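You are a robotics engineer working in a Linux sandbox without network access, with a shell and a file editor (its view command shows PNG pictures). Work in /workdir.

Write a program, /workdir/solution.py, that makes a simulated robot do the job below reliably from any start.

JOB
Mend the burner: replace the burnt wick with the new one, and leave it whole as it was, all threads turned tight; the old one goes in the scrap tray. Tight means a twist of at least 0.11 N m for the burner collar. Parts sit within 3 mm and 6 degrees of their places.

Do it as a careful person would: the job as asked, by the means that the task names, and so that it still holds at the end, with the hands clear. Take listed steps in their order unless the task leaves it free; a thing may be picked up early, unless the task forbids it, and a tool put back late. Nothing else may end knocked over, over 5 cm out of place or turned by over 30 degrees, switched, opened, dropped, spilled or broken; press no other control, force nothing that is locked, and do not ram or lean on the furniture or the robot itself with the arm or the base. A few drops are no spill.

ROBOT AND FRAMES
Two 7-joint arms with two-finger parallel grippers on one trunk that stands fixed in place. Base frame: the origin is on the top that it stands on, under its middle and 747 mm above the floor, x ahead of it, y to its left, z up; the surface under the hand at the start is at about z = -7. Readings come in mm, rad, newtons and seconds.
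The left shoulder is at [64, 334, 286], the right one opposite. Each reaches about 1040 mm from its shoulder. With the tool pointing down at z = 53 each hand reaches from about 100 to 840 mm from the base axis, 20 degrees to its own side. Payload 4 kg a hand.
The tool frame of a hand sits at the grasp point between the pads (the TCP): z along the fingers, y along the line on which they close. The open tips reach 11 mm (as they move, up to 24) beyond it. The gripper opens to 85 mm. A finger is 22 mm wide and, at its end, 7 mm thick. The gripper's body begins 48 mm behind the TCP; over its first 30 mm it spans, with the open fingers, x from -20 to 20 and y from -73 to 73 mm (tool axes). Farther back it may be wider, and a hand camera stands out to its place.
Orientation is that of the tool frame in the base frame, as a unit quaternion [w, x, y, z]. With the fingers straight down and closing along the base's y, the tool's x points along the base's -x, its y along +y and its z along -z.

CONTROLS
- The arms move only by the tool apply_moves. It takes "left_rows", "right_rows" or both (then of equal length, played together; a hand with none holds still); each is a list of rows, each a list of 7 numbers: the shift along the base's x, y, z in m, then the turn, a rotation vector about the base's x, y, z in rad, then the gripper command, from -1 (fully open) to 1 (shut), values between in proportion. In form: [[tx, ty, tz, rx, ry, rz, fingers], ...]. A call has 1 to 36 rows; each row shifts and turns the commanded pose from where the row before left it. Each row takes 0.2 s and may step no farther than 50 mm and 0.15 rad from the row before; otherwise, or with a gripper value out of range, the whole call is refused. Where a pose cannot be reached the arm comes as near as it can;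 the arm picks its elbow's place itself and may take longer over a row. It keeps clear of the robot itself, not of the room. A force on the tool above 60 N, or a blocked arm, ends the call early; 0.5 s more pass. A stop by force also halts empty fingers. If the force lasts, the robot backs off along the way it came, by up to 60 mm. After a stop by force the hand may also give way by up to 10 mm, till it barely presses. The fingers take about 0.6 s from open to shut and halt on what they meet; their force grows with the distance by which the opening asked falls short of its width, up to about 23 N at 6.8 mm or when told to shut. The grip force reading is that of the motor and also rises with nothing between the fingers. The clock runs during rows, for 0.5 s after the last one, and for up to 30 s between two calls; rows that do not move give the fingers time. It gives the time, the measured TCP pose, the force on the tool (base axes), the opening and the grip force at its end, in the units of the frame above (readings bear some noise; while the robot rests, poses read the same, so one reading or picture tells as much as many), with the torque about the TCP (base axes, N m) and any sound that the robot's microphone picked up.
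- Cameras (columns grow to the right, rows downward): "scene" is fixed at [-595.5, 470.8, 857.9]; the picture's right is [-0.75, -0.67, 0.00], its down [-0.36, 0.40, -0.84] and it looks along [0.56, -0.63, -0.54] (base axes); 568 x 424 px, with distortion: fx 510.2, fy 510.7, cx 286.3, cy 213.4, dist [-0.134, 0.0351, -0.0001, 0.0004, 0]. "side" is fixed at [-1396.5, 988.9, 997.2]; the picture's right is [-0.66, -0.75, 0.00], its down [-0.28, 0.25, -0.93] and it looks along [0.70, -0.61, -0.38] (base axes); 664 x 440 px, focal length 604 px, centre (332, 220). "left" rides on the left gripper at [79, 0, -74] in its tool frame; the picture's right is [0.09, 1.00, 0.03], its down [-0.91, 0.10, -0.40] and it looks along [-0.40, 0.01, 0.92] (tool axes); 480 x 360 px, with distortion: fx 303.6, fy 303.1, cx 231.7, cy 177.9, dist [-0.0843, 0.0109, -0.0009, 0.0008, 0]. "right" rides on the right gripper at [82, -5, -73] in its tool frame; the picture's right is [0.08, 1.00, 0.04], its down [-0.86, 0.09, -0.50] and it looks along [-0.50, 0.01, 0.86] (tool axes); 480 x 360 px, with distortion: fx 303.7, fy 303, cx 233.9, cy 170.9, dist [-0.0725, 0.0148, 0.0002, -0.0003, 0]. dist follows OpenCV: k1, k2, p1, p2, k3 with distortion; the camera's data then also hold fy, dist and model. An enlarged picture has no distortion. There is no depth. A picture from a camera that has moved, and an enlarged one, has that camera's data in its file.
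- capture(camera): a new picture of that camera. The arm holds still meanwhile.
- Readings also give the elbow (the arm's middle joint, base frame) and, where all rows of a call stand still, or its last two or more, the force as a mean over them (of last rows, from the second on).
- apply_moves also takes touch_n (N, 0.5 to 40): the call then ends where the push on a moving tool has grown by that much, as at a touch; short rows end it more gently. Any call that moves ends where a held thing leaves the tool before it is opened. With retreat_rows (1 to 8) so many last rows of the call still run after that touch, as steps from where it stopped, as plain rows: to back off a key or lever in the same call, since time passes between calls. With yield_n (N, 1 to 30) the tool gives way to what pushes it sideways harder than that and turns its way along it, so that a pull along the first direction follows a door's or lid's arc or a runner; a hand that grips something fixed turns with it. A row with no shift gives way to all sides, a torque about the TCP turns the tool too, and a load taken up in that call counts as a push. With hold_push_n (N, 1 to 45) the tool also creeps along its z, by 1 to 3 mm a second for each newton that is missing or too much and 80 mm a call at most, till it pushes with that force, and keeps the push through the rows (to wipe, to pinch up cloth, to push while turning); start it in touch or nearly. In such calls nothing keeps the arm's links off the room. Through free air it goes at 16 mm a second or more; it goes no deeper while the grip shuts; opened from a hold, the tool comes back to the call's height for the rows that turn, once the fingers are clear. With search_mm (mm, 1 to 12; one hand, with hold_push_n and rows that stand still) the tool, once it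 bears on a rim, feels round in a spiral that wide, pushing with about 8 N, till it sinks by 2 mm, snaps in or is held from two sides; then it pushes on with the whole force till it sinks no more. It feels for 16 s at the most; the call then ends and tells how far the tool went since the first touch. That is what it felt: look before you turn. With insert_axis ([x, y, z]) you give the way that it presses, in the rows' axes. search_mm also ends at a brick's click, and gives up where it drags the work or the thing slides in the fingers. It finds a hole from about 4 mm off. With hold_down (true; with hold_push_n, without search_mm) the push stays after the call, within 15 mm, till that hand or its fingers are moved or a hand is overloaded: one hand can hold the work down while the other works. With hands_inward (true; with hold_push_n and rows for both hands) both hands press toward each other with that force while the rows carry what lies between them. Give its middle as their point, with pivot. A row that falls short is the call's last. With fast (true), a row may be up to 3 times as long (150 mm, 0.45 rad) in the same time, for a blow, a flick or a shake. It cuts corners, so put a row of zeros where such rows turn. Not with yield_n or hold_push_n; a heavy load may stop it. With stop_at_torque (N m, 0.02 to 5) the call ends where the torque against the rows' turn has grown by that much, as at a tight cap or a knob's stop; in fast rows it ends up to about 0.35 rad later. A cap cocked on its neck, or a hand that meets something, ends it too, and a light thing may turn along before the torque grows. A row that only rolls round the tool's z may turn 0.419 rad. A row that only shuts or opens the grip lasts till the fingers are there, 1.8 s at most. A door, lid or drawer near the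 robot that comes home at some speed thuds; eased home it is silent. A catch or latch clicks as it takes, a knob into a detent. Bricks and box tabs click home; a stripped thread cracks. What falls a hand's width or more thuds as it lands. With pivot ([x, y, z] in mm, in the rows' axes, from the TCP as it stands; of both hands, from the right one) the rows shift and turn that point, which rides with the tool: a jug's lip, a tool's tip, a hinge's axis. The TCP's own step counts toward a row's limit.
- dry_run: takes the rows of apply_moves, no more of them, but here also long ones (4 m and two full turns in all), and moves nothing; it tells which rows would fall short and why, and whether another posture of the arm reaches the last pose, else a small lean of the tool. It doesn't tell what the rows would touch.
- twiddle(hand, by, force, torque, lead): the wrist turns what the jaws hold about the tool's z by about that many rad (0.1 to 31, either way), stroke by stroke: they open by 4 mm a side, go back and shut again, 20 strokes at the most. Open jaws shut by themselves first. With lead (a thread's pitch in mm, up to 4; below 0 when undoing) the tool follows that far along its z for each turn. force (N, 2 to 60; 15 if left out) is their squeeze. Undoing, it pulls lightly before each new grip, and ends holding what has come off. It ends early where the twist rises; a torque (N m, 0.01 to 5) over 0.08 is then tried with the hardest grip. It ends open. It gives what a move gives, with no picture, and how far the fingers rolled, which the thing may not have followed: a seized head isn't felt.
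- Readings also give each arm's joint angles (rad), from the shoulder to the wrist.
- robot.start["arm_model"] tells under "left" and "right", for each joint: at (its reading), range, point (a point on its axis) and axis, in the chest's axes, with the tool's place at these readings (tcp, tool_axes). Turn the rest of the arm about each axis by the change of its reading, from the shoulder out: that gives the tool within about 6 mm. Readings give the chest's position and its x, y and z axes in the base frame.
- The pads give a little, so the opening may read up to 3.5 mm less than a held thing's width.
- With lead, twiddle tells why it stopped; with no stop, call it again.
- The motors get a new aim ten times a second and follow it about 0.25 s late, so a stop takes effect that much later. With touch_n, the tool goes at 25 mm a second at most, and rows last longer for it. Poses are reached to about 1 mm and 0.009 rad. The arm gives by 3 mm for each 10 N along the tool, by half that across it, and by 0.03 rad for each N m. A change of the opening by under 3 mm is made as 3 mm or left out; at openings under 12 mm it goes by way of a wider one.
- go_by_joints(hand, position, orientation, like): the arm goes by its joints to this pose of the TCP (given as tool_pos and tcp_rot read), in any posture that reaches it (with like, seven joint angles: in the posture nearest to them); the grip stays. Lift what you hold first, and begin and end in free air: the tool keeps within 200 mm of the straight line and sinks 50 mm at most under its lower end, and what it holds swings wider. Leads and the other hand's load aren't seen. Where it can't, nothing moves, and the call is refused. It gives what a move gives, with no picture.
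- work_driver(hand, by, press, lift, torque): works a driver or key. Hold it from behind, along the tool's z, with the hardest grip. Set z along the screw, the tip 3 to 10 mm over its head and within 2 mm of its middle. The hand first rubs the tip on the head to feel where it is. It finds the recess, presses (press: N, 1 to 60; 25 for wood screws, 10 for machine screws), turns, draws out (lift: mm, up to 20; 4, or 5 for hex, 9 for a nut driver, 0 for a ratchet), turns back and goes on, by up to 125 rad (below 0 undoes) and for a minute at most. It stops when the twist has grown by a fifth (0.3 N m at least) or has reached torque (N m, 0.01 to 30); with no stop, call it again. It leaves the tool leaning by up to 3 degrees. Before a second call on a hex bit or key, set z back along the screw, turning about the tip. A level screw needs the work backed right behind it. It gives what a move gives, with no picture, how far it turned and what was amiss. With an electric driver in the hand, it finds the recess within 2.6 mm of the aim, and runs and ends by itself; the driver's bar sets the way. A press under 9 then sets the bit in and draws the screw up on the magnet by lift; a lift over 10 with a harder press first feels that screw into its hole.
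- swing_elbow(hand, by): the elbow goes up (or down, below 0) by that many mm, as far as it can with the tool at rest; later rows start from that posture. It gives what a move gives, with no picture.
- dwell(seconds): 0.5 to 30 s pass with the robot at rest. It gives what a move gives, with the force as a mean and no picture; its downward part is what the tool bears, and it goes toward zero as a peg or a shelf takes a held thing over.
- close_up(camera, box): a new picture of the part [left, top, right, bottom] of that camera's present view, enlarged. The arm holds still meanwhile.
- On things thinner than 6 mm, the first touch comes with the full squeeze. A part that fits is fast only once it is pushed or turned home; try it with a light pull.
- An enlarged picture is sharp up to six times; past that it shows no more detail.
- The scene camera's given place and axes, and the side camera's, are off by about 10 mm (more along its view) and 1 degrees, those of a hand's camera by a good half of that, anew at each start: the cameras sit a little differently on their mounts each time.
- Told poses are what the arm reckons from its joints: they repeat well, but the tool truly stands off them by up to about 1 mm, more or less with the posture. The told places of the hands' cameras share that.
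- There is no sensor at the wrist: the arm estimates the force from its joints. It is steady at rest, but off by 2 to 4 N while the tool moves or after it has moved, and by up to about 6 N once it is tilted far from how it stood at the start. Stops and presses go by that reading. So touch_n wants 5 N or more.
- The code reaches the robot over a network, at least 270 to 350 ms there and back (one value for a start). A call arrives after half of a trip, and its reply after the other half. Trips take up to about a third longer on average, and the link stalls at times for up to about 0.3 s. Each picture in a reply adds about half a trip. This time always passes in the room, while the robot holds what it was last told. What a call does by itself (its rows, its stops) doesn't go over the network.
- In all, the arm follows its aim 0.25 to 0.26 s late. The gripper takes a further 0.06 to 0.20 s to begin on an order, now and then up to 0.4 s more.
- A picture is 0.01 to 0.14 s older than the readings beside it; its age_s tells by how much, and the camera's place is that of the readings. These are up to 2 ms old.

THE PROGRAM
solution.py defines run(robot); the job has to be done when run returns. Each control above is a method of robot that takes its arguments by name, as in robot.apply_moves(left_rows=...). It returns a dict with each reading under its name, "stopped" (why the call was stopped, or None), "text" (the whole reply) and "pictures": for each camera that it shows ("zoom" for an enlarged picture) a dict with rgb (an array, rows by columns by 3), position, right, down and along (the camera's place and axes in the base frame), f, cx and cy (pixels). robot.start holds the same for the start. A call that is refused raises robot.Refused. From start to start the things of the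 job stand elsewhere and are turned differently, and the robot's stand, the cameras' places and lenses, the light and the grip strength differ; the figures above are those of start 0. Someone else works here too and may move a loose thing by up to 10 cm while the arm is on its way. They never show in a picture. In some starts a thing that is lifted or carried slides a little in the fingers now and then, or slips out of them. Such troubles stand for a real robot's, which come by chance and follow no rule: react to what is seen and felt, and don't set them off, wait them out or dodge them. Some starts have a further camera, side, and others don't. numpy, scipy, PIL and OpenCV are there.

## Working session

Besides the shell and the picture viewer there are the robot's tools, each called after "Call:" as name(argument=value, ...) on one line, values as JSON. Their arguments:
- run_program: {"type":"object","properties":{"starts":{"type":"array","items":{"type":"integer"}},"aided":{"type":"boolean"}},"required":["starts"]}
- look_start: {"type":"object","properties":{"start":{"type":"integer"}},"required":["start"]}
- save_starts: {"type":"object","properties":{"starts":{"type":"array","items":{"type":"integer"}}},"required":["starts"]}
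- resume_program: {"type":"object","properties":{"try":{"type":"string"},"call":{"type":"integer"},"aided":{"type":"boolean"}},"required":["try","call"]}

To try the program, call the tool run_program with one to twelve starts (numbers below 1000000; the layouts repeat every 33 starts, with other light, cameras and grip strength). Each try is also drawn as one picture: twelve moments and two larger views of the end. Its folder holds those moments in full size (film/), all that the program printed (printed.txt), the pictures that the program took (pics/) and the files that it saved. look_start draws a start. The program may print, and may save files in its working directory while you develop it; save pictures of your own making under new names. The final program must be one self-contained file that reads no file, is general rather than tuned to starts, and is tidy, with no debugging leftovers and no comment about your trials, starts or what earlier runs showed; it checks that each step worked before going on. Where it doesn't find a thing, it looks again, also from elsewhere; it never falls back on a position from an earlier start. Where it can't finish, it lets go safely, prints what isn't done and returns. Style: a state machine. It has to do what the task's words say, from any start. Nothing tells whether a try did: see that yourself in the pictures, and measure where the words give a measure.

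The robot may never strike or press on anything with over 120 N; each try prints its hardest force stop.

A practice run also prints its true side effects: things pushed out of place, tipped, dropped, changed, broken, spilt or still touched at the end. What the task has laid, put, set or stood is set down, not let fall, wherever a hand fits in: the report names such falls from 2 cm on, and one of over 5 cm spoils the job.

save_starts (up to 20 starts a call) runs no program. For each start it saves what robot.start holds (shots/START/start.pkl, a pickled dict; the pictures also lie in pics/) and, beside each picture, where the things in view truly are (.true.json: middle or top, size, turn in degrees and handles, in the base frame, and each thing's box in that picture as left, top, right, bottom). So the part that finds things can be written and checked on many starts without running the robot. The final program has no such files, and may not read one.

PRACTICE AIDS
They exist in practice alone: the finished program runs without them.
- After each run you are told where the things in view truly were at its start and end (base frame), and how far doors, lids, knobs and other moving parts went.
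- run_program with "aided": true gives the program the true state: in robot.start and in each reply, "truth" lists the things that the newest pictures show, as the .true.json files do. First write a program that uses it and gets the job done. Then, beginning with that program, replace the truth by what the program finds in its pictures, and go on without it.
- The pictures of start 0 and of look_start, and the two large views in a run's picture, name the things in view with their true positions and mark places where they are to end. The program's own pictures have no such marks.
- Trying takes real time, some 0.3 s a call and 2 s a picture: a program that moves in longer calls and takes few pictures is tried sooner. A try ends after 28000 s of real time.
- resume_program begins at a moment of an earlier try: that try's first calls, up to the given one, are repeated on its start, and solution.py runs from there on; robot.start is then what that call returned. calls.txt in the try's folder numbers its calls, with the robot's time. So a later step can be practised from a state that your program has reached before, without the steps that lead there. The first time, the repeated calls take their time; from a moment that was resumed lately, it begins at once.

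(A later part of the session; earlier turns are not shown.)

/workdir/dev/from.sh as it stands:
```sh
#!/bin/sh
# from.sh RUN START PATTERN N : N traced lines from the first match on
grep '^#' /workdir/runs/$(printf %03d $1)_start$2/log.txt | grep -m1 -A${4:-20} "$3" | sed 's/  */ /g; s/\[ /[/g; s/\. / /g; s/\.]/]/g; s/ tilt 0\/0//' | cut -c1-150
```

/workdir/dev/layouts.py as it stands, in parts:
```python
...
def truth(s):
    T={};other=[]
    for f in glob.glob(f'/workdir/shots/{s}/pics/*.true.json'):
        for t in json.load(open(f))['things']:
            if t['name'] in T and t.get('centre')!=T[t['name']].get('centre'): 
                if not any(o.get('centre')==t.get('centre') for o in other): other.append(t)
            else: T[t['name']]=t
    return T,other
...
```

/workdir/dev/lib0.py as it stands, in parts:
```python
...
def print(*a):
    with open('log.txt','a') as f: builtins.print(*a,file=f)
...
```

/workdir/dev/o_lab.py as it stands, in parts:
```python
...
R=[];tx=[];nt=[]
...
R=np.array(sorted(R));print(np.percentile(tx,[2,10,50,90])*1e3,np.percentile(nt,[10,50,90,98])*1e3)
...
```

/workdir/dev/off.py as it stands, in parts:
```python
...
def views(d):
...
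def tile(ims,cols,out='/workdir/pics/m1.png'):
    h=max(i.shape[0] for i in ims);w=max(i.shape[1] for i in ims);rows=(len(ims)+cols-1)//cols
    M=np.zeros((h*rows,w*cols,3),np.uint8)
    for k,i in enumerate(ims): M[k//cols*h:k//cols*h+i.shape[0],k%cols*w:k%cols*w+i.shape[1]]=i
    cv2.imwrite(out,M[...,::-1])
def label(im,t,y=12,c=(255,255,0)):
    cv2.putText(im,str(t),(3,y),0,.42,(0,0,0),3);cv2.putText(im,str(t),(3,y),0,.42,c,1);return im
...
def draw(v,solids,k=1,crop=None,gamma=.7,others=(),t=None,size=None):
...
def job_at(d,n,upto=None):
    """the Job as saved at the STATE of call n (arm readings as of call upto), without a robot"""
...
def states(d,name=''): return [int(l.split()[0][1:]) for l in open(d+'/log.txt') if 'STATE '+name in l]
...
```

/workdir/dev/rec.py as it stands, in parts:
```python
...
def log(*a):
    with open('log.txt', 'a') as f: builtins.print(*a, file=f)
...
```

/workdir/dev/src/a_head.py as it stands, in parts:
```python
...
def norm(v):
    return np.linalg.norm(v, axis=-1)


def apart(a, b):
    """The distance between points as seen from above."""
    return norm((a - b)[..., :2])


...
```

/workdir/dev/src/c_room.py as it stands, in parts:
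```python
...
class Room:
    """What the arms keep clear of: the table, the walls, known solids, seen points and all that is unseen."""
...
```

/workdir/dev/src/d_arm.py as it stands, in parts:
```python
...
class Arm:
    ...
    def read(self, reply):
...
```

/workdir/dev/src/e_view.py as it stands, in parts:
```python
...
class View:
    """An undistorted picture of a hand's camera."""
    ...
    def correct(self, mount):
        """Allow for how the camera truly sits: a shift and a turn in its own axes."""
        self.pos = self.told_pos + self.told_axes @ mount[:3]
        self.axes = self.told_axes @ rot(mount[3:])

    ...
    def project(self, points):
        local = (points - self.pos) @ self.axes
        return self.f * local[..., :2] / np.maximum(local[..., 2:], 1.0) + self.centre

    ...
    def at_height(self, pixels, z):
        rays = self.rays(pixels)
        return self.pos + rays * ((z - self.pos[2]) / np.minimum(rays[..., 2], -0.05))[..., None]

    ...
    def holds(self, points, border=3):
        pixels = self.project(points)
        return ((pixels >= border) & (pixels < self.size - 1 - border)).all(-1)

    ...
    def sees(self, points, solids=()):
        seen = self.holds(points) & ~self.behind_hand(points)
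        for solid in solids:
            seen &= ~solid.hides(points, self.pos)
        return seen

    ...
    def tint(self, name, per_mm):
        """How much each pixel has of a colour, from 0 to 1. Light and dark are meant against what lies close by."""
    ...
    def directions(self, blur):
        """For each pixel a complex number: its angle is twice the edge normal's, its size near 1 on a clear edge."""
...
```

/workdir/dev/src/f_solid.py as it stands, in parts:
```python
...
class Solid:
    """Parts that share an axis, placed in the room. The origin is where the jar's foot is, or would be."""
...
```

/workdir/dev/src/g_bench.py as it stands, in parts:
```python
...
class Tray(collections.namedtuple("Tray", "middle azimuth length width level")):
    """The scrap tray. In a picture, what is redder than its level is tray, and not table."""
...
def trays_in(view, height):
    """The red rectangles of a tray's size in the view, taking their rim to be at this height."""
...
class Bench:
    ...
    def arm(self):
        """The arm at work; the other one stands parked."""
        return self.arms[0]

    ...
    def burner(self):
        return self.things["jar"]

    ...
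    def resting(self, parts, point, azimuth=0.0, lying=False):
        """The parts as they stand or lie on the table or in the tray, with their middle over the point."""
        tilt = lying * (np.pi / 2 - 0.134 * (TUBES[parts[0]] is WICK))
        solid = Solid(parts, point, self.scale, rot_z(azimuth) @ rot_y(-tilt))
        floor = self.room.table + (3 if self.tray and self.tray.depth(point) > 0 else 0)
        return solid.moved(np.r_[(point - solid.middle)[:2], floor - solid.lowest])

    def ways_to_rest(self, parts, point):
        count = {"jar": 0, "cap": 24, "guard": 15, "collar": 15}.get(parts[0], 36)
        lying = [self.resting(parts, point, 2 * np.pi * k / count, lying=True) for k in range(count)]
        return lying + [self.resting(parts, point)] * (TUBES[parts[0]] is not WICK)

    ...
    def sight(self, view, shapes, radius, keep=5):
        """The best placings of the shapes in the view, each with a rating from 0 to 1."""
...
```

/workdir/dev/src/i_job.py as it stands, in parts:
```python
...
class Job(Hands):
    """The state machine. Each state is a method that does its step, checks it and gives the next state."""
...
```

```bash
cd /workdir && cat > dev/rels.py <<'E'
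"""rels.py RUN..: collar-vs-jar angle at the start, after run-down and after each press"""
import sys,glob,pickle
for r in sys.argv[1:]:
  for d in sorted(glob.glob(f'/workdir/runs/{int(r):03d}_start*')):
    C=pickle.load(open(d+'/record.pkl','rb'));T={}
    for c in C:
        if isinstance(c[2],dict):
            for t in c[2].get('truth') or []: T.setdefault(t['name'],t)
    if 'burner collar' not in T: continue
    r0=T['burner collar']['yaw']-T['burner jar']['yaw'];st='';out=[];y0=None
    for l in open(d+'/log.txt'):
        w=l.split()
        if w[1:2]==['STATE']: st=w[2]
        if w[1:2]==['stroke'] and st in('run_collar_down','tighten_collar','turn_burner_back'):
            y=float(l.split('] ')[-2].split()[0]);rel=(float(w[-1])-r0+180)%360-180
            out.append('%s%d(%s)'%({'run':'r','tig':'P','tur':'b'}[st[:3]],rel,'' if y0 is None else int((y-y0+180)%360-180)));y0=y
    print(d.split('/')[-1],'S%.2f'%(T['burner jar']['size'][1]/60),*out)
E
python dev/rels.py 32 33 34; grep -i -E "collar|turn" runs/034_start4/*.txt | grep -v "^runs/034_start4/log" | head -5; ls runs/034_start4 | grep -v "^[ds][0-9]"
```

```text
032_start19 S0.98
032_start2 S0.95 r173() r-51(-1) r148(-70) P129(-21) b129(76)
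032_start20 S1.00 r-157() r-22(-2) r-167(-88) P177(-33) b177(117)
032_start25 S0.98 r-167() r-34(-3) r151(-44) P133(-30) b133(61)
033_start0 S1.00
033_start11 S0.90
033_start12 S0.97 r-143() r-11(-2) r162(-32) P142(-17) b142(37)
033_start17 S1.03 r18() r-38(-1) r-94(-1) r-150(-1) r153(-2) r99(-3) r44(-3) r-12(-1) r-67(-2) r-124(-1) r-179(-1) r146(-22) P128(-42) P126(-50) P124(-52) b123(45) b124(44) b124(45) b124(44)
033_start19 S0.98 r-152() r-14(-4) r168(-52) P152(-31) b151(79)
033_start21 S0.90 r-173() r-39(-2) r94(-3) P29(-8) P20(-38) b20(26)
033_start5 S1.02 r-140() r-2(-3) r-133(-100) P142(-1) P55(0) P34(-13) P30(-42) b31(150)
033_start9 S0.93 r-149() r-13(-5) r119(-3) P59(-5) P51(-25) b51(28)
034_start0 S1.00
034_start11 S0.90 r-51() r124(-3) r-67(-1) r100(-3) P15(0) P7(-23) P0(-20) P-1(-36) P0(-29) P-1(-25) b-1(0)
034_start15 S0.93
034_start16 S0.90
034_start18 S0.93 r108() r-83(-2) r84(-1) r-107(-2) P167(0) P126(-15) P125(-25) b125(22)
034_start26 S0.97 r-93() r20(-4) r-106(-133) P-115(-3) P-116(-4) P-117(-6) P-117(-7) P-118(-5) P-118(-6) b-118(150)
034_start31 S1.02 r43() r-84(-2) r145(-1) r22(-2) r-104(-2) r128(-2) P89(-16) P87(-37) P85(-27) P84(-37) b84(81)
034_start4 S0.95 r-137() r-23(-13) r100(-14) P87(-5) P86(-7) P84(-6) P84(-5) P84(-8) P82(-12) b82(43)
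034_start6 S0.97 r-109() r-3(-4) r-114(-147) P-134(-31) b-133(173)
034_start7 S1.00 r-117() r-7(-8) r-172(-88) P172(-37) b172(120)
runs/034_start4/printed.txt:The collar is turned down hard, but the jar was not seen to turn with it.
calls.txt
film
film.png
fits.pkl
log.txt
pics
printed.txt
record.pkl
solution.py
```

```bash
cd /workdir && grep -E "label|STATE|SETB" runs/034_start11/log.txt | awk '{ if ($2=="label") printf "%s/%s/%s ",$3,$4,$6; else printf "\n%s %s %s %s: ",$1,$2,$3,$4}'; echo; dev/from.sh 34 11 "STATE turn_burner_back" 70 | grep -v label
```

```text
#0 STATE make_room left: 
#5 STATE look_round left: 
#41 STATE measure left: 
#122 STATE choose_arm left: 
#139 STATE lay_new_wick_ready left: 
#139 STATE take_cap_off left: 
#163 STATE take_guard_off left: 
#186 STATE unscrew_collar left: 0.00/118/-157.0 -0.00/118/-157.0 -0.00/178/-97.0 0.00/0/85.0 0.00/0/85.0 
#277 STATE take_collar_off left: 
#297 STATE scrap_old_wick left: 
#323 STATE put_new_wick_in left: 
#347 STATE put_collar_on left: 
#371 STATE run_collar_down left: 
#413 STATE tighten_collar left: 0.00/118/-159.0 0.00/118/-159.0 -0.00/178/-99.0 0.00/0/83.0 0.00/223/-54.0 0.00/119/-158.0 -0.00/119/-158.0 0.00/179/-98.0 0.00/223/-54.0 0.00/0/83.0 -0.00/120/-135.0 0.00/120/-135.0 0.00/181/-74.0 0.00/225/-30.0 0.00/225/-30.0 0.00/118/-116.0 -0.00/118/-116.0 0.00/180/-54.0 0.00/0/126.0 0.00/0/126.0 -0.00/118/-80.0 0.00/118/-80.0 0.00/180/-18.0 0.24/178/-20.0 0.26/178/-20.0 
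#522 SETBACK tighten_collar stopped: 
#556 STATE tighten_collar left: 0.00/118/-52.0 0.00/118/-52.0 0.00/176/6.0 0.86/169/-1.0 0.99/142/-2.0 
#586 STATE turn_burner_back left: 0.99/143/-1.0 
#602 STATE put_guard_on left: 
#627 STATE put_cap_on left: 
#650 STATE put_burner_back left: 
#670 STATE check_work left: 
#713 SETBACK check_work the: 
#810 SETBACK check_work the: 
#904 STATE check_work left: 
#937 STATE clear_hands left: 
#586 STATE turn_burner_back left t 1242.6 cpu 128
#588 see jar 3 [257 -349 41] 0.59 err [0.3 0.1 -0.4] d105
#591 see jar 3 [257 -349 41] 0.60 err [-0 0.4 -0.4] d106
#598 stroke [223.6 -339.1 79 ] F [0.3 0.8 -0.6] Tz 0.11 gap 29.5 | jar [223.0, -339.0, 29.0] -126.0 col [52.0, 65.0] 0 rel -1.0
#602 see jar 3 [223 -339 41] 0.58 err [0.1 -0.2 -0.4] d107
#602 STATE put_guard_on left t 1273.2 cpu 130
#608 see guard 1 [140 -187 17] 0.93 err [-0.1 -0.4 -0.4] d108
#612 grip guard 0.7
#614 held guard 0.86 [-0.2 0.3 0.7] 0.0 err [-0 -0.1 -0.7] d109
#617 held guard 0.85 [0.4 0 -0.2] -0.1 err [-0.5 -0.2 -0.2] d110
#619 see jar 3 [223 -339 41] 0.61 err [0.4 -0 -0.4] d111
#622 fit guard [0 0 0] [0.4 -0 -0.8] [0.7 1 1 ]
#626 see jar 4 [224 -339 41] 0.62 err [-0.3 -0.4 -0.4] d112
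#627 on guard 0.80 [0.3 -0.3 -0.6] 0.3 err [-0 -0.8 -0.7] d113
#627 STATE put_cap_on left t 1327.9 cpu 134
#631 see cap 1 [168 -257 18] 0.91 err [-0 -0.7 -0.4] d114
#635 grip cap 0.1
#637 held cap 0.83 [0.2 -0.3 0.8] -0.1 err [-0.1 -0.9 0.3] d115
#640 held cap 0.82 [0.4 0 0.3] -0.6 err [0.4 -0.7 0.8] d116
#642 see jar 4 [224 -340 41] 0.67 err [-0.3 -0.6 -0.4] d117
#645 fit cap [0 0 0] [0.5 -0.4 1.3] [0 3.5 7.7]
#649 see jar 5 [224 -340 51] 0.65 err [-0.3 0.2 -0.4] d118
#650 on cap 0.89 [-0 0.2 0.4] 0.3 err [-0.3 -0.6 0.2] d119
#650 STATE put_burner_back left t 1382.7 cpu 136
#656 see jar 5 [224 -340 51] 0.59 err [-0.2 -0.3 -0.4] d120
#660 grip jar 1.5
#666 down ('jar', 'new wick', 'collar', 'guard', 'cap') [0.2 -0.8 5 ] [0.4 1 -1.4]
#670 see jar 5 [213 -378 51] 0.52 err [0.2 -0.9 -0.4] d121
#670 STATE check_work left t 1426.3 cpu 140
#687 see old wick 1 [303 -135 9] 0.34 err [33.1 -0.2 -0.4] tilt 82/82 d122
#704 see old wick 1 [618 -147 9] 0.35 err [347.6 -12.4 -0.4] tilt 82/82 d123
#713 see old wick 1 [639 -143 6] 0.10 err [369 -7.6 -3.4] tilt 82/82 d124
#713 SETBACK check_work the old wick is not where it was
#722 see jar 5 [213 -377 51] 0.53 err [-0 -0.3 -0.4] d125
#738 see old wick 1 [516 -292 6] 0.13 err [245.6 -157.4 -3.4] tilt 82/82 d126
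#739 see old wick 1 [475 -14 6] 0.16 err [204.7 120.7 -3.4] tilt 82/82 d127
#740 see old wick 1 [548 -371 6] 0.18 err [277.8 -236.1 -3.4] tilt 82/82 d128
#748 see old wick 1 [766 -351 6] 0.19 err [495.5 -216.1 -3.4] tilt 82/82 d129
#763 see old wick 1 [511 -127 6] 0.22 err [240.9 7.9 -3.4] tilt 82/82 d130
#764 see old wick 1 [309 -114 6] 0.25 err [38.6 20.7 -3.4] tilt 82/82 d131
#765 see old wick 1 [469 -47 6] 0.20 err [199 87.7 -3.4] tilt 82/82 d132
#774 see old wick 1 [594 -283 6] 0.25 err [323.6 -148 -3.4] tilt 82/82 d133
#775 see old wick 1 [624 -453 6] 0.15 err [354.4 -318.1 -3.4] tilt 82/82 d134
#783 see old wick 1 [621 -513 6] 0.21 err [351.2 -378.4 -3.4] tilt 82/82 d135
#784 see old wick 1 [604 -365 6] 0.18 err [334.2 -230.3 -3.4] tilt 82/82 d136
#785 see old wick 1 [372 185 6] 0.17 err [101.9 319.6 -3.4] tilt 82/82 d137
#793 see old wick 1 [495 -193 6] 0.23 err [224.6 -57.7 -3.4] tilt 82/82 d138
#794 see old wick 1 [670 -350 6] 0.10 err [400.3 -214.7 -3.4] tilt 82/82 d139
#802 see old wick 1 [616 -149 9] 0.32 err [346.1 -14.3 -0.4] tilt 82/82 d140
#810 see old wick 1 [638 -137 6] 0.12 err [367.9 -1.7 -3.4] tilt 82/82 d141
#810 SETBACK check_work the old wick is not where it was
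#819 see jar 5 [213 -377 51] 0.55 err [-0 -0.3 -0.4] d142
#835 see old wick 1 [537 -297 6] 0.14 err [266.6 -162 -3.4] tilt 82/82 d143
#836 see old wick 1 [476 -8 6] 0.15 err [206.1 126.6 -3.4] tilt 82/82 d144
#837 see old wick 1 [550 -371 6] 0.19 err [279.7 -235.6 -3.4] tilt 82/82 d145
#853 see old wick 1 [639 -139 6] 0.17 err [369.3 -4.3 -3.4] tilt 82/82 d146
#862 see old wick 1 [268 -136 6] 0.68 err [-2.1 -0.9 -3.4] tilt 82/82 d147
#870 see old wick 1 [270 -135 9] 0.68 err [-0.4 -0.2 -0.4] tilt 82/82 d148
#885 arms []
#892 see jar 5 [213 -378 51] 0.52 err [-0.2 -0.8 -0.4] d149
#896 grip jar 1.0
#900 down ('jar', 'new wick', 'collar', 'guard', 'cap') [-0.7 0.2 -0.2] [-0.1 1.6 -0.5]
#904 see jar 5 [223 -339 51] 0.53 err [-0.4 -0.2 -0.4] d150
#904 STATE check_work left t 1873.6 cpu 296
#924 see old wick 1 [270 -136 9] 0.60 err [-0.2 -0.7 -0.4] tilt 82/82 d151
#932 see jar 5 [223 -339 51] 0.55 err [-0 0.1 -0.4] d152
#935 on guard 0.89 [0.3 0.7 -0.7] 0.5 err [0.2 0.8 -0.8] d153
#937 on cap 0.85 [-0.9 -0 0.7] 0.4 err [0.1 0.1 0.5] d154
#937 STATE clear_hands left t 1937.6 cpu 311
```

```bash
cd /workdir && cat > dev/o1.py <<'E'
exec(open('/workdir/dev/off.py').read())
d='runs/034_start11';job=job_at(d,670);print(job.tray)
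ims=[]
for v in views(d):
    if 670<v.n<714 or 810<v.n<871:
        v.correct(job.arm.mount)
        T=list(trays_in(v,job.room.table+25)) if not v.zoomed else []
        print(v.n,v.hand,v.zoomed,v.pos.round(),[(t.middle.round().tolist(),round(t.length),round(t.width)) for t in T])
        if v.n<714: ims.append(label(cv2.resize(v.rgb,(320,240)),v.n))
tile(ims,5)
E
python dev/o1.py | cut -c1-170
```

```text
Tray(middle=array([ 260.86, -135.25,   22.32]), azimuth=np.float64(1.9803946636382868), length=145.05760192871094, width=113.18931579589844, level=np.float32(0.49608323))
675 left False [ 289. -128.  339.] [([261.0, -136.0, 22.0], 145, 113), ([261.0, -136.0, 22.0], 146, 115), ([261.0, -136.0, 22.0], 144, 112)]
677 left False [ 267. -128.  339.] [([260.0, -136.0, 22.0], 145, 113), ([260.0, -136.0, 22.0], 146, 114), ([260.0, -136.0, 22.0], 144, 112)]
679 left False [ 267. -106.  339.] [([260.0, -135.0, 22.0], 145, 113), ([260.0, -135.0, 22.0], 146, 115), ([260.0, -135.0, 22.0], 144, 112)]
682 left False [ 298. -129.  339.] [([260.0, -136.0, 22.0], 145, 113), ([260.0, -136.0, 22.0], 146, 115), ([260.0, -136.0, 22.0], 144, 112)]
684 left False [ 277. -129.  339.] [([261.0, -135.0, 22.0], 145, 113), ([261.0, -136.0, 22.0], 146, 115), ([261.0, -135.0, 22.0], 144, 112)]
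686 left False [ 277. -107.  339.] [([261.0, -136.0, 22.0], 145, 113), ([261.0, -136.0, 22.0], 146, 115), ([261.0, -136.0, 22.0], 144, 112)]
687 left True [ 277. -107.  338.] []
692 left False [ 331. -129.  339.] [([261.0, -136.0, 22.0], 145, 114), ([261.0, -136.0, 22.0], 146, 115), ([261.0, -136.0, 22.0], 143, 113)]
694 left False [ 310. -129.  339.] [([261.0, -136.0, 22.0], 145, 113), ([261.0, -136.0, 22.0], 146, 115), ([261.0, -136.0, 22.0], 144, 112)]
696 left False [ 310. -106.  339.] [([261.0, -136.0, 22.0], 145, 113), ([261.0, -135.0, 22.0], 146, 115), ([261.0, -136.0, 22.0], 144, 112)]
699 left False [ 345. -127.  489.] [([261.0, -135.0, 22.0], 145, 115), ([260.0, -135.0, 22.0], 147, 117), ([261.0, -135.0, 22.0], 143, 113)]
701 left False [ 313. -127.  488.] [([260.0, -135.0, 22.0], 146, 114), ([260.0, -135.0, 22.0], 148, 116), ([260.0, -136.0, 22.0], 143, 112)]
703 left False [313. -95. 489.] [([260.0, -135.0, 22.0], 145, 114), ([260.0, -135.0, 22.0], 147, 116), ([261.0, -135.0, 22.0], 144, 112)]
704 left True [313. -95. 489.] []
708 left False [ 642. -137.  408.] []
710 left False [ 615. -136.  409.] []
712 left False [ 616. -110.  409.] []
713 left True [ 616. -110.  409.] []
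814 left False [ 244. -380.  339.] []
816 left False [ 221. -380.  339.] []
818 left False [ 221. -358.  338.] []
819 left True [ 221. -358.  338.] []
823 left False [ 641. -139.  409.] []
825 left False [ 614. -139.  408.] []
827 left False [ 614. -112.  408.] []
830 left False [ 652. -137.  489.] []
832 left False [ 620. -137.  488.] []
834 left False [ 621. -105.  488.] []
835 left True [ 621. -105.  489.] []
836 left True [ 621. -105.  489.] []
837 left True [ 621. -105.  489.] []
840 left False [ 689. -138.  400.] []
842 left False [ 663. -138.  400.] []
844 left False [ 662. -112.  400.] []
848 left False [651. -12. 409.] []
850 left False [624. -12. 409.] []
852 left False [624.  14. 409.] []
853 left True [624.  14. 409.] []
857 left False [ 511. -138.  408.] [([265.0, -136.0, 22.0], 146, 120), ([265.0, -136.0, 22.0], 148, 123), ([265.0, -136.0, 22.0], 144, 119)]
859 left False [ 484. -139.  409.] [([264.0, -137.0, 22.0], 146, 119), ([264.0, -136.0, 22.0], 148, 121), ([264.0, -137.0, 22.0], 144, 117)]
861 left False [ 484. -112.  409.] [([264.0, -136.0, 22.0], 145, 120), ([264.0, -136.0, 22.0], 147, 122), ([264.0, -136.0, 22.0], 143, 118)]
862 left True [ 484. -112.  408.] []
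865 left False [ 297. -129.  339.] [([261.0, -135.0, 22.0], 145, 113), ([261.0, -135.0, 22.0], 146, 114), ([261.0, -135.0, 22.0], 144, 112)]
867 left False [ 275. -130.  340.] [([260.0, -136.0, 22.0], 145, 113), ([261.0, -136.0, 22.0], 146, 115), ([260.0, -136.0, 22.0], 144, 112)]
869 left False [ 274. -107.  339.] [([260.0, -136.0, 22.0], 145, 113), ([260.0, -135.0, 22.0], 146, 114), ([260.0, -135.0, 22.0], 144, 112)]
870 left True [ 274. -108.  339.] []
```

View /workdir/pics/m1.png

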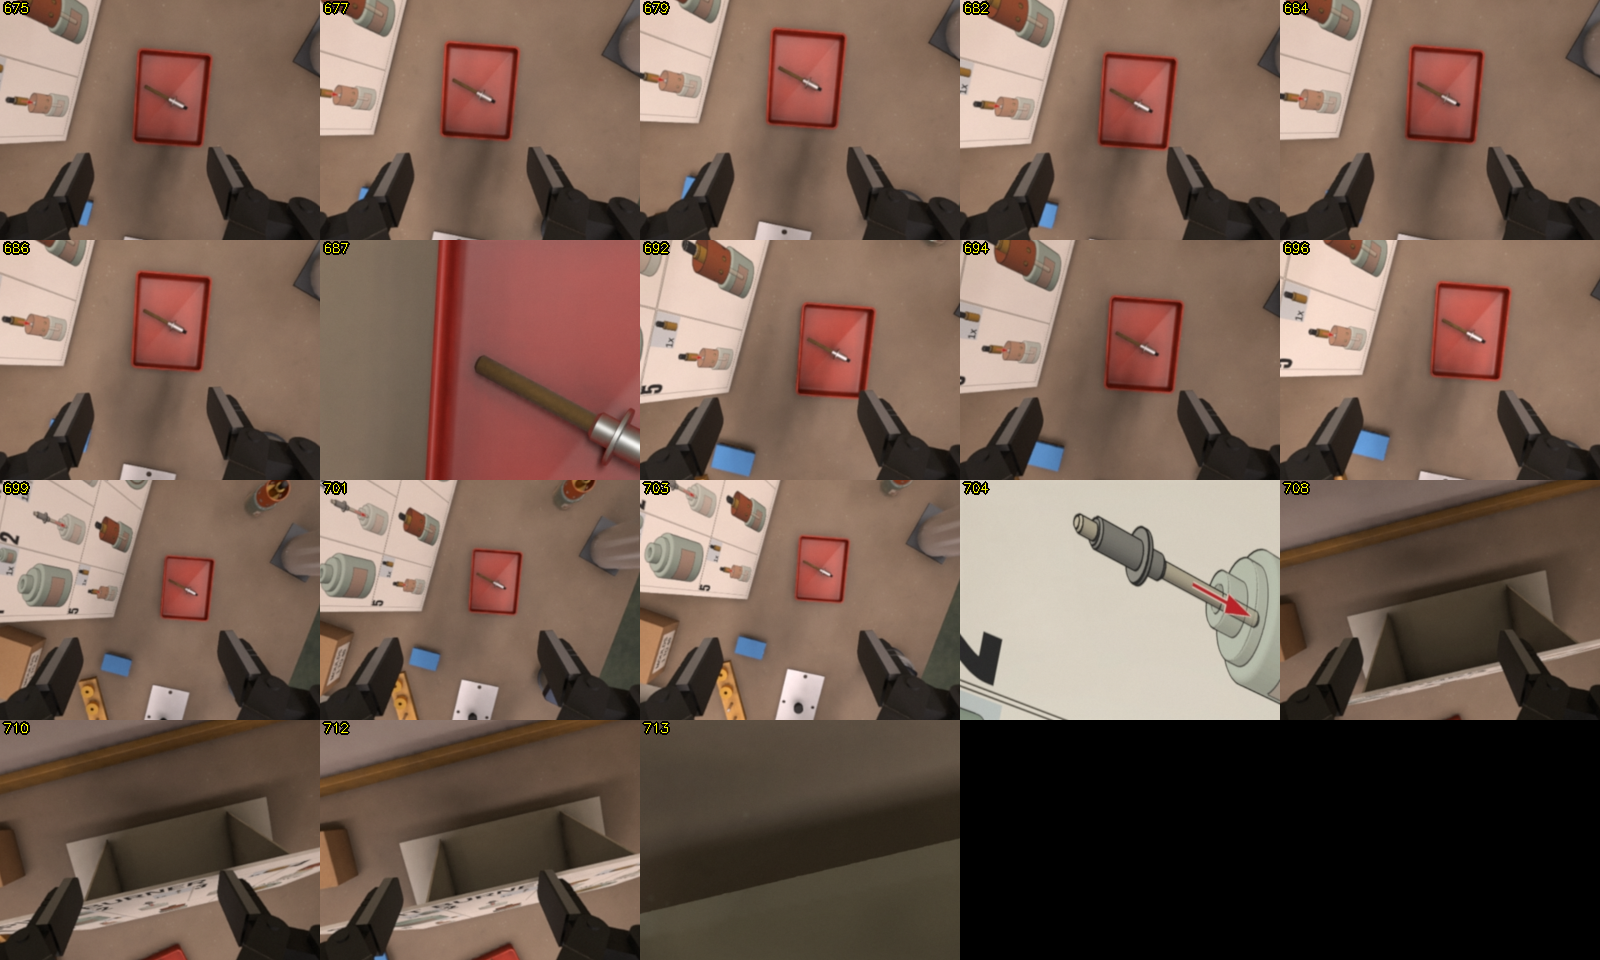

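```bash
cd /workdir && cat > dev/mkcases.py <<'E'
"""collect wide views with loose parts in sight -> dev/cases.pkl"""
exec(open('/workdir/dev/off.py').read())
TN={'old wick':'burnt wick','new wick':'new wick','collar':'burner collar','guard':'wind guard','cap':'snuffer cap'}
out=[]
for d in sorted(glob.glob('runs/03[2-9]_start*')):
    if not os.path.exists(d+'/s000.pkl'): continue
    S=states(d);cal={}
    job=job_at(d,S[-1]);mount={a.name:a.mount for a in job.arms}
    cn=[int(l.split()[0][1:]) for l in open(d+'/log.txt') if ' cal ' in l]
    V=[v for v in views(d) if not v.zoomed]
    for a,b,c in zip(V,V[1:],V[2:]):
        if not(b.n==a.n+2 and c.n==b.n+2 and cn and b.n>cn[0]): continue
        for name,tn in TN.items():
            t=b.truth.get(tn)
            if t and t['foot_top_z'][0]<job.room.table+12 and b.holds(np.array(t['centre']),40) and b.sees(np.array([t['centre']])+[[0,0,0],[35,0,0],[-35,0,0],[0,35,0],[0,-35,0]]).all() and any(x['name']==tn for x in b.state['truth']):
                out.append(dict(d=d,n=b.n,s=max(s for s in S if s<=b.n) if b.n>S[3] else S[3],name=name,t=t,mount=mount[b.hand],truth=b.truth))
pickle.dump(out,open('dev/cases.pkl','wb'));print(collections.Counter(c['name'] for c in out))
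E
python dev/mkcases.py; cat > dev/o_wide.py <<'E'
exec(open('/workdir/dev/off.py').read())
import multiprocessing as mp
cases=[c for c in pickle.load(open('dev/cases.pkl','rb')) if c['name'].split()[0] in sys.argv[1:] and 'start16' not in c['d']]
def work(d):
    cv2.setNumThreads(1);V={v.n:v for v in views(d)};R=[]
    for c in [c for c in cases if c['d']==d][:14]:
        job=job_at(d,c['s']);v=V[c['n']];v.correct(c['mount']);job.arm.calibrated=True
        place=v.at_height(v.centre-[0,.15*v.f],job.room.table)
        F=job.sight(v,job.ways_to_rest([c['name']],place),norm(v.pos-place))
        e=[apart(s.middle,np.array(c['t']['centre'])) for r,s in F];k=next((k for k in range(len(e)) if e[k]<8),-1)
        R.append((d[5:],c['n'],c['name'],k,round(F[k][0],2) if k>=0 else 0,round(max([F[j][0] for j in range(len(e)) if e[j]>=8]+[0]),2),round(min(e+[999])),round(norm(v.pos-c['t']['centre'])),
           draw(v,[job.resting([c['name']],np.array(c['t']['centre']))]+[s for r,s in F],crop=110,size=200,t='%s %d'%(d[-2:],c['n'])) if k!=0 else None))
    return R
with mp.Pool(2) as p: R=sum(p.map(work,sorted({c['d'] for c in cases})),[])
print(len(R),collections.Counter(r[3] for r in R),'true',np.percentile([r[4] for r in R if r[3]>=0],[0,10,50]),'false',np.percentile([r[5] for r in R],[50,90,100]))
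B=[r for r in R if r[3]!=0]
print(*['%s#%d k%d %.2f/%.2f e%d d%d;'%(r[0][-2:],r[1],*r[3:8]) for r in B[:32]])
if B: tile([r[8] for r in B[:32]],8)
E
time OMP_NUM_THREADS=1 python dev/o_wide.py old new
```

```text
Counter({'new wick': 189, 'old wick': 132, 'cap': 62, 'guard': 45, 'collar': 29})
Still running in the background as job /tmp/bash_jobs.1000/8dc09f8ab0f2 (pid 7130).
```

View /workdir/pics/m1.png

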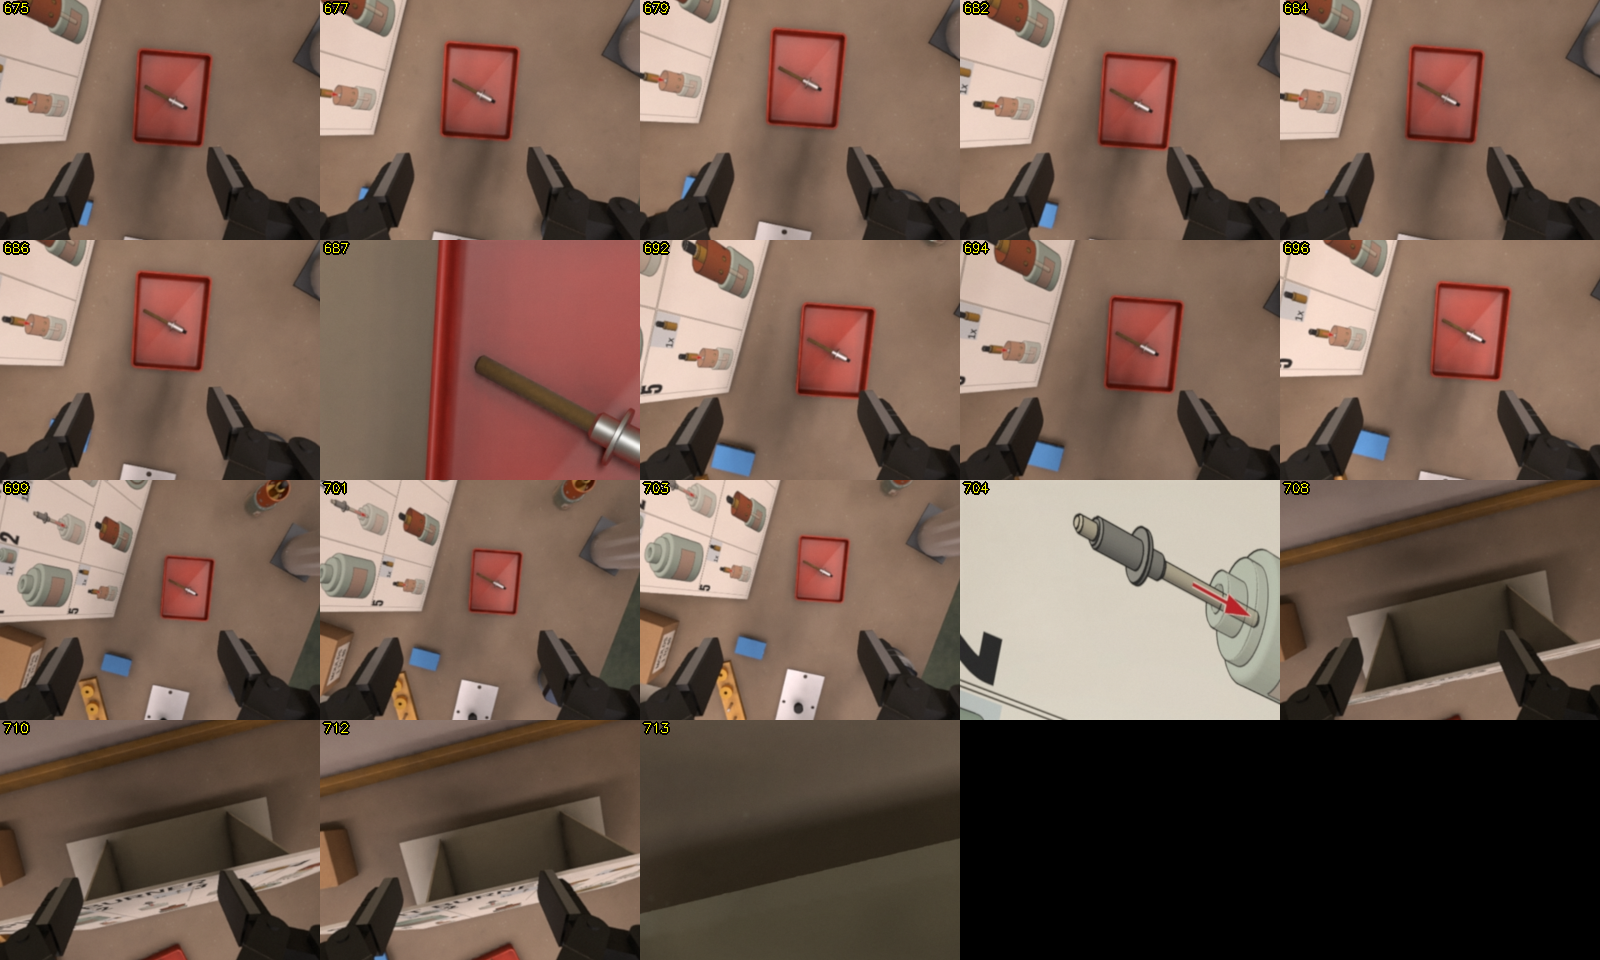

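```bash
top -b -n 1 | head -12 | tail -6; sleep 240; cat /tmp/bash_jobs.1000/8dc09f8ab0f2/std*
```

```text
  PID USER      PR  NI    VIRT    RES    SHR S  %CPU  %MEM     TIME+ COMMAND
 7139 agent     20   0  578612 286360  26264 R  98.9   7.0   9:06.21 python3.13
 7140 agent     20   0  644068 351996  26380 R  98.9   8.6   9:05.63 python3.13
    1 root      10 -10   66300  14008  10016 S   0.0   0.3   1:34.46 process_a+
    2 root      20   0       0      0      0 S   0.0   0.0   0:00.01 kthreadd
    3 root      20   0       0      0      0 S   0.0   0.0   0:00.00 pool_work+

real	11m51.244s
user	21m2.482s
sys	0m1.850s
Counter({'new wick': 189, 'old wick': 132, 'cap': 62, 'guard': 45, 'collar': 29})
230 Counter({0: 148, -1: 77, 1: 5}) true [0.16 0.25 0.4 ] false [0.2  0.27 0.55]
t2#81 k-1 0.00/0.16 e134 d330; t2#90 k-1 0.00/0.45 e332 d532; t2#90 k1 0.32/0.32 e2 d609; t2#97 k-1 0.00/0.22 e51 d556; t2#111 k-1 0.00/0.42 e376 d535; t2#118 k-1 0.00/0.20 e165 d437; t2#118 k-1 0.00/0.31 e8 d497; t2#427 k-1 0.00/0.18 e107 d288; 20#98 k1 0.23/0.24 e3 d501; 20#438 k-1 0.00/0.24 e50 d275; 25#105 k-1 0.00/0.21 e73 d328; 25#113 k-1 0.00/0.26 e62 d434; 25#428 k-1 0.00/0.18 e96 d317; 25#435 k-1 0.00/0.18 e96 d317; 25#443 k-1 0.00/0.27 e160 d284; t0#97 k-1 0.00/0.22 e9 d550; t0#403 k-1 0.00/0.43 e8 d321; t0#487 k-1 0.00/0.55 e10 d500; 11#74 k-1 0.00/0.27 e28 d334; 11#81 k-1 0.00/0.22 e42 d484; 11#98 k-1 0.00/0.14 e36 d334; 11#192 k-1 0.00/0.17 e123 d292; 11#216 k-1 0.00/0.19 e290 d442; 11#417 k-1 0.00/0.19 e86 d292; 11#429 k-1 0.00/0.21 e281 d442; 12#85 k1 0.25/0.26 e2 d597; 12#580 k-1 0.00/0.23 e25 d330; 12#587 k-1 0.00/0.22 e20 d330; 12#595 k-1 0.00/0.25 e133 d481; 12#620 k-1 0.00/0.21 e34 d330; 21#96 k-1 0.00/0.19 e269 d586; 21#418 k-1 0.00/0.14 e19 d299;
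```

View /workdir/pics/m1.png

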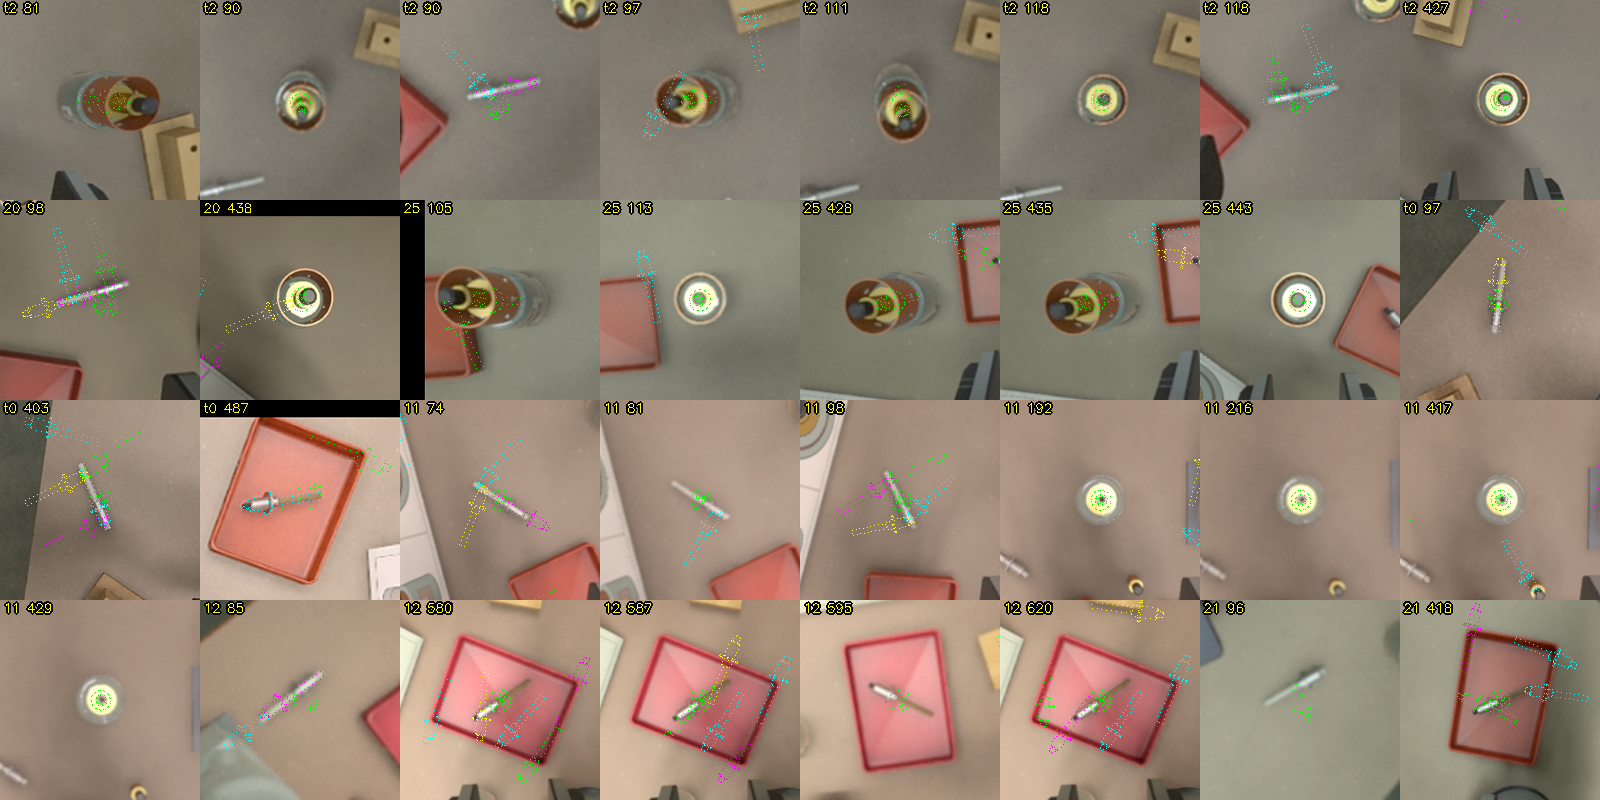

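```bash
cd /workdir && cat > dev/mk2.py <<'E'
exec(open('/workdir/dev/off.py').read())
cases=[c for c in pickle.load(open('dev/cases.pkl','rb')) if 'start16' not in c['d'] and ('wick' not in c['name'] or c['t']['tilt']>45)]
out=[]
for d in sorted({c['d'] for c in cases}):
    V={v.n:v for v in views(d)};seen=[]
    for c in [c for c in cases if c['d']==d]:
        job=job_at(d,c['s']);v=V[c['n']];v.correct(c['mount'])
        if any(n==c['name'] and norm(p-v.pos)<40 for n,p in seen): continue
        seen.append((c['name'],v.pos))
        c['view']={k:x for k,x in vars(v).items() if k not in('truth','state')};c['table']=job.room.table;c['scale']=job.scale;c['tray']=tuple(job.tray)
        c['jar']=(job.burner.parts,job.burner.origin,job.burner.scale);out.append(c)
pickle.dump(out,open('dev/cases2.pkl','wb'));print(collections.Counter(c['name'] for c in out))
E
python dev/mk2.py; cat > dev/o_wide.py <<'E'
"""o_wide.py kinds [bad]: benchmark of the wide search"""
exec(open('/workdir/dev/off.py').read())
import multiprocessing as mp,types
cases=[c for c in pickle.load(open('dev/cases2.pkl','rb')) if c['name'].split()[0] in sys.argv[1:]]
if 'bad' in sys.argv: bad=pickle.load(open('dev/bad.pkl','rb'));cases=[c for c in cases if (c['d'],c['n'],c['name']) in bad]
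def setup(c):
    job=Job.__new__(Job);job.room=Room();job.room.table=c['table'];job.scale=c['scale'];job.tray=Tray(*c['tray']);job.things={'jar':Solid(*c['jar'])};job.arms=[types.SimpleNamespace(calibrated=True)]
    v=View.__new__(View);vars(v).update(c['view']);v.known={};return job,v
def work(c):
    cv2.setNumThreads(1);job,v=setup(c)
    place=v.at_height(v.centre-[0,.15*v.f],job.room.table);T=np.array(c['t']['centre'])
    F=job.sight(v,job.ways_to_rest([c['name']],place),norm(v.pos-place))
    e=[apart(s.middle,T) for r,s in F];k=next((k for k in range(len(e)) if e[k]<12),-1)
    return (c['d'],c['n'],c['name'],k,round(F[k][0],2) if k>=0 else 0,round(max([F[j][0] for j in range(len(e)) if e[j]>=12]+[0]),2),round(min(e+[999])),round(norm(v.pos-T)),
           draw(v,[Solid(['cap'],T,.001)]+[s for r,s in F],crop=110,size=200,t='%s %d'%(c['d'][-2:],c['n'])) if k!=0 else None)
if __name__=='__main__':
  with mp.Pool(2) as p: R=p.map(work,cases,1)
  print(len(R),collections.Counter(r[3] for r in R),'true',np.percentile([r[4] for r in R if r[3]>=0],[0,10,50]),'false',np.percentile([r[5] for r in R],[50,90,100]))
  B=[r for r in R if r[3]!=0]
  if 'bad' not in sys.argv: pickle.dump([r[:3] for r in B],open('dev/bad.pkl','wb'))
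  print(*['%s#%d k%d %.2f/%.2f e%d d%d;'%(r[0][-2:],r[1],*r[3:8]) for r in B[:24]])
  if B: tile([r[8] for r in B[:24]],8)
E
time OMP_NUM_THREADS=1 python dev/o_wide.py old new | head -1
```

```text
Counter({'new wick': 111, 'old wick': 67, 'cap': 40, 'guard': 31, 'collar': 18})
178 Counter({0: 123, -1: 47, 1: 6, 2: 2}) true [0.19 0.24 0.38] false [0.21 0.28 0.4 ]
real	7m7.389s
user	14m0.448s
sys	0m1.583s
```

```bash
cd /workdir && cat > dev/o1.py <<'E'
import sys;sys.argv=['','old','new','bad'];__name__='x'
exec(open('/workdir/dev/o_wide.py').read())
ims=[]
for c in cases[::4][:14]:
    job,v=setup(c);T=np.array(c['t']['centre'],float);pm=v.f/norm(T-v.pos);step=max(1.6/pm,2.5)
    fld=v.directions(.6*step*pm);px=v.project(T);h=75*pm;k=150/2/h;M=np.array([[k,0,-k*(px[0]-h)],[0,k,-k*(px[1]-h)]])
    hsv=cv2.cvtColor(np.uint8(np.dstack([np.angle(fld)%(2*np.pi)*28.6,0*fld.real+255,np.abs(fld)*255])),cv2.COLOR_HSV2RGB)
    t=np.uint8(255*np.dstack([v.tint('light',pm),v.tint('dark',pm),v.tint('plain',pm)*.6]))
    ims+=[cv2.warpAffine(i,M,(150,150)) for i in (v.rgb,hsv,t)]
tile(ims,9)
E
python dev/o1.py
```

```text
(no output)
```

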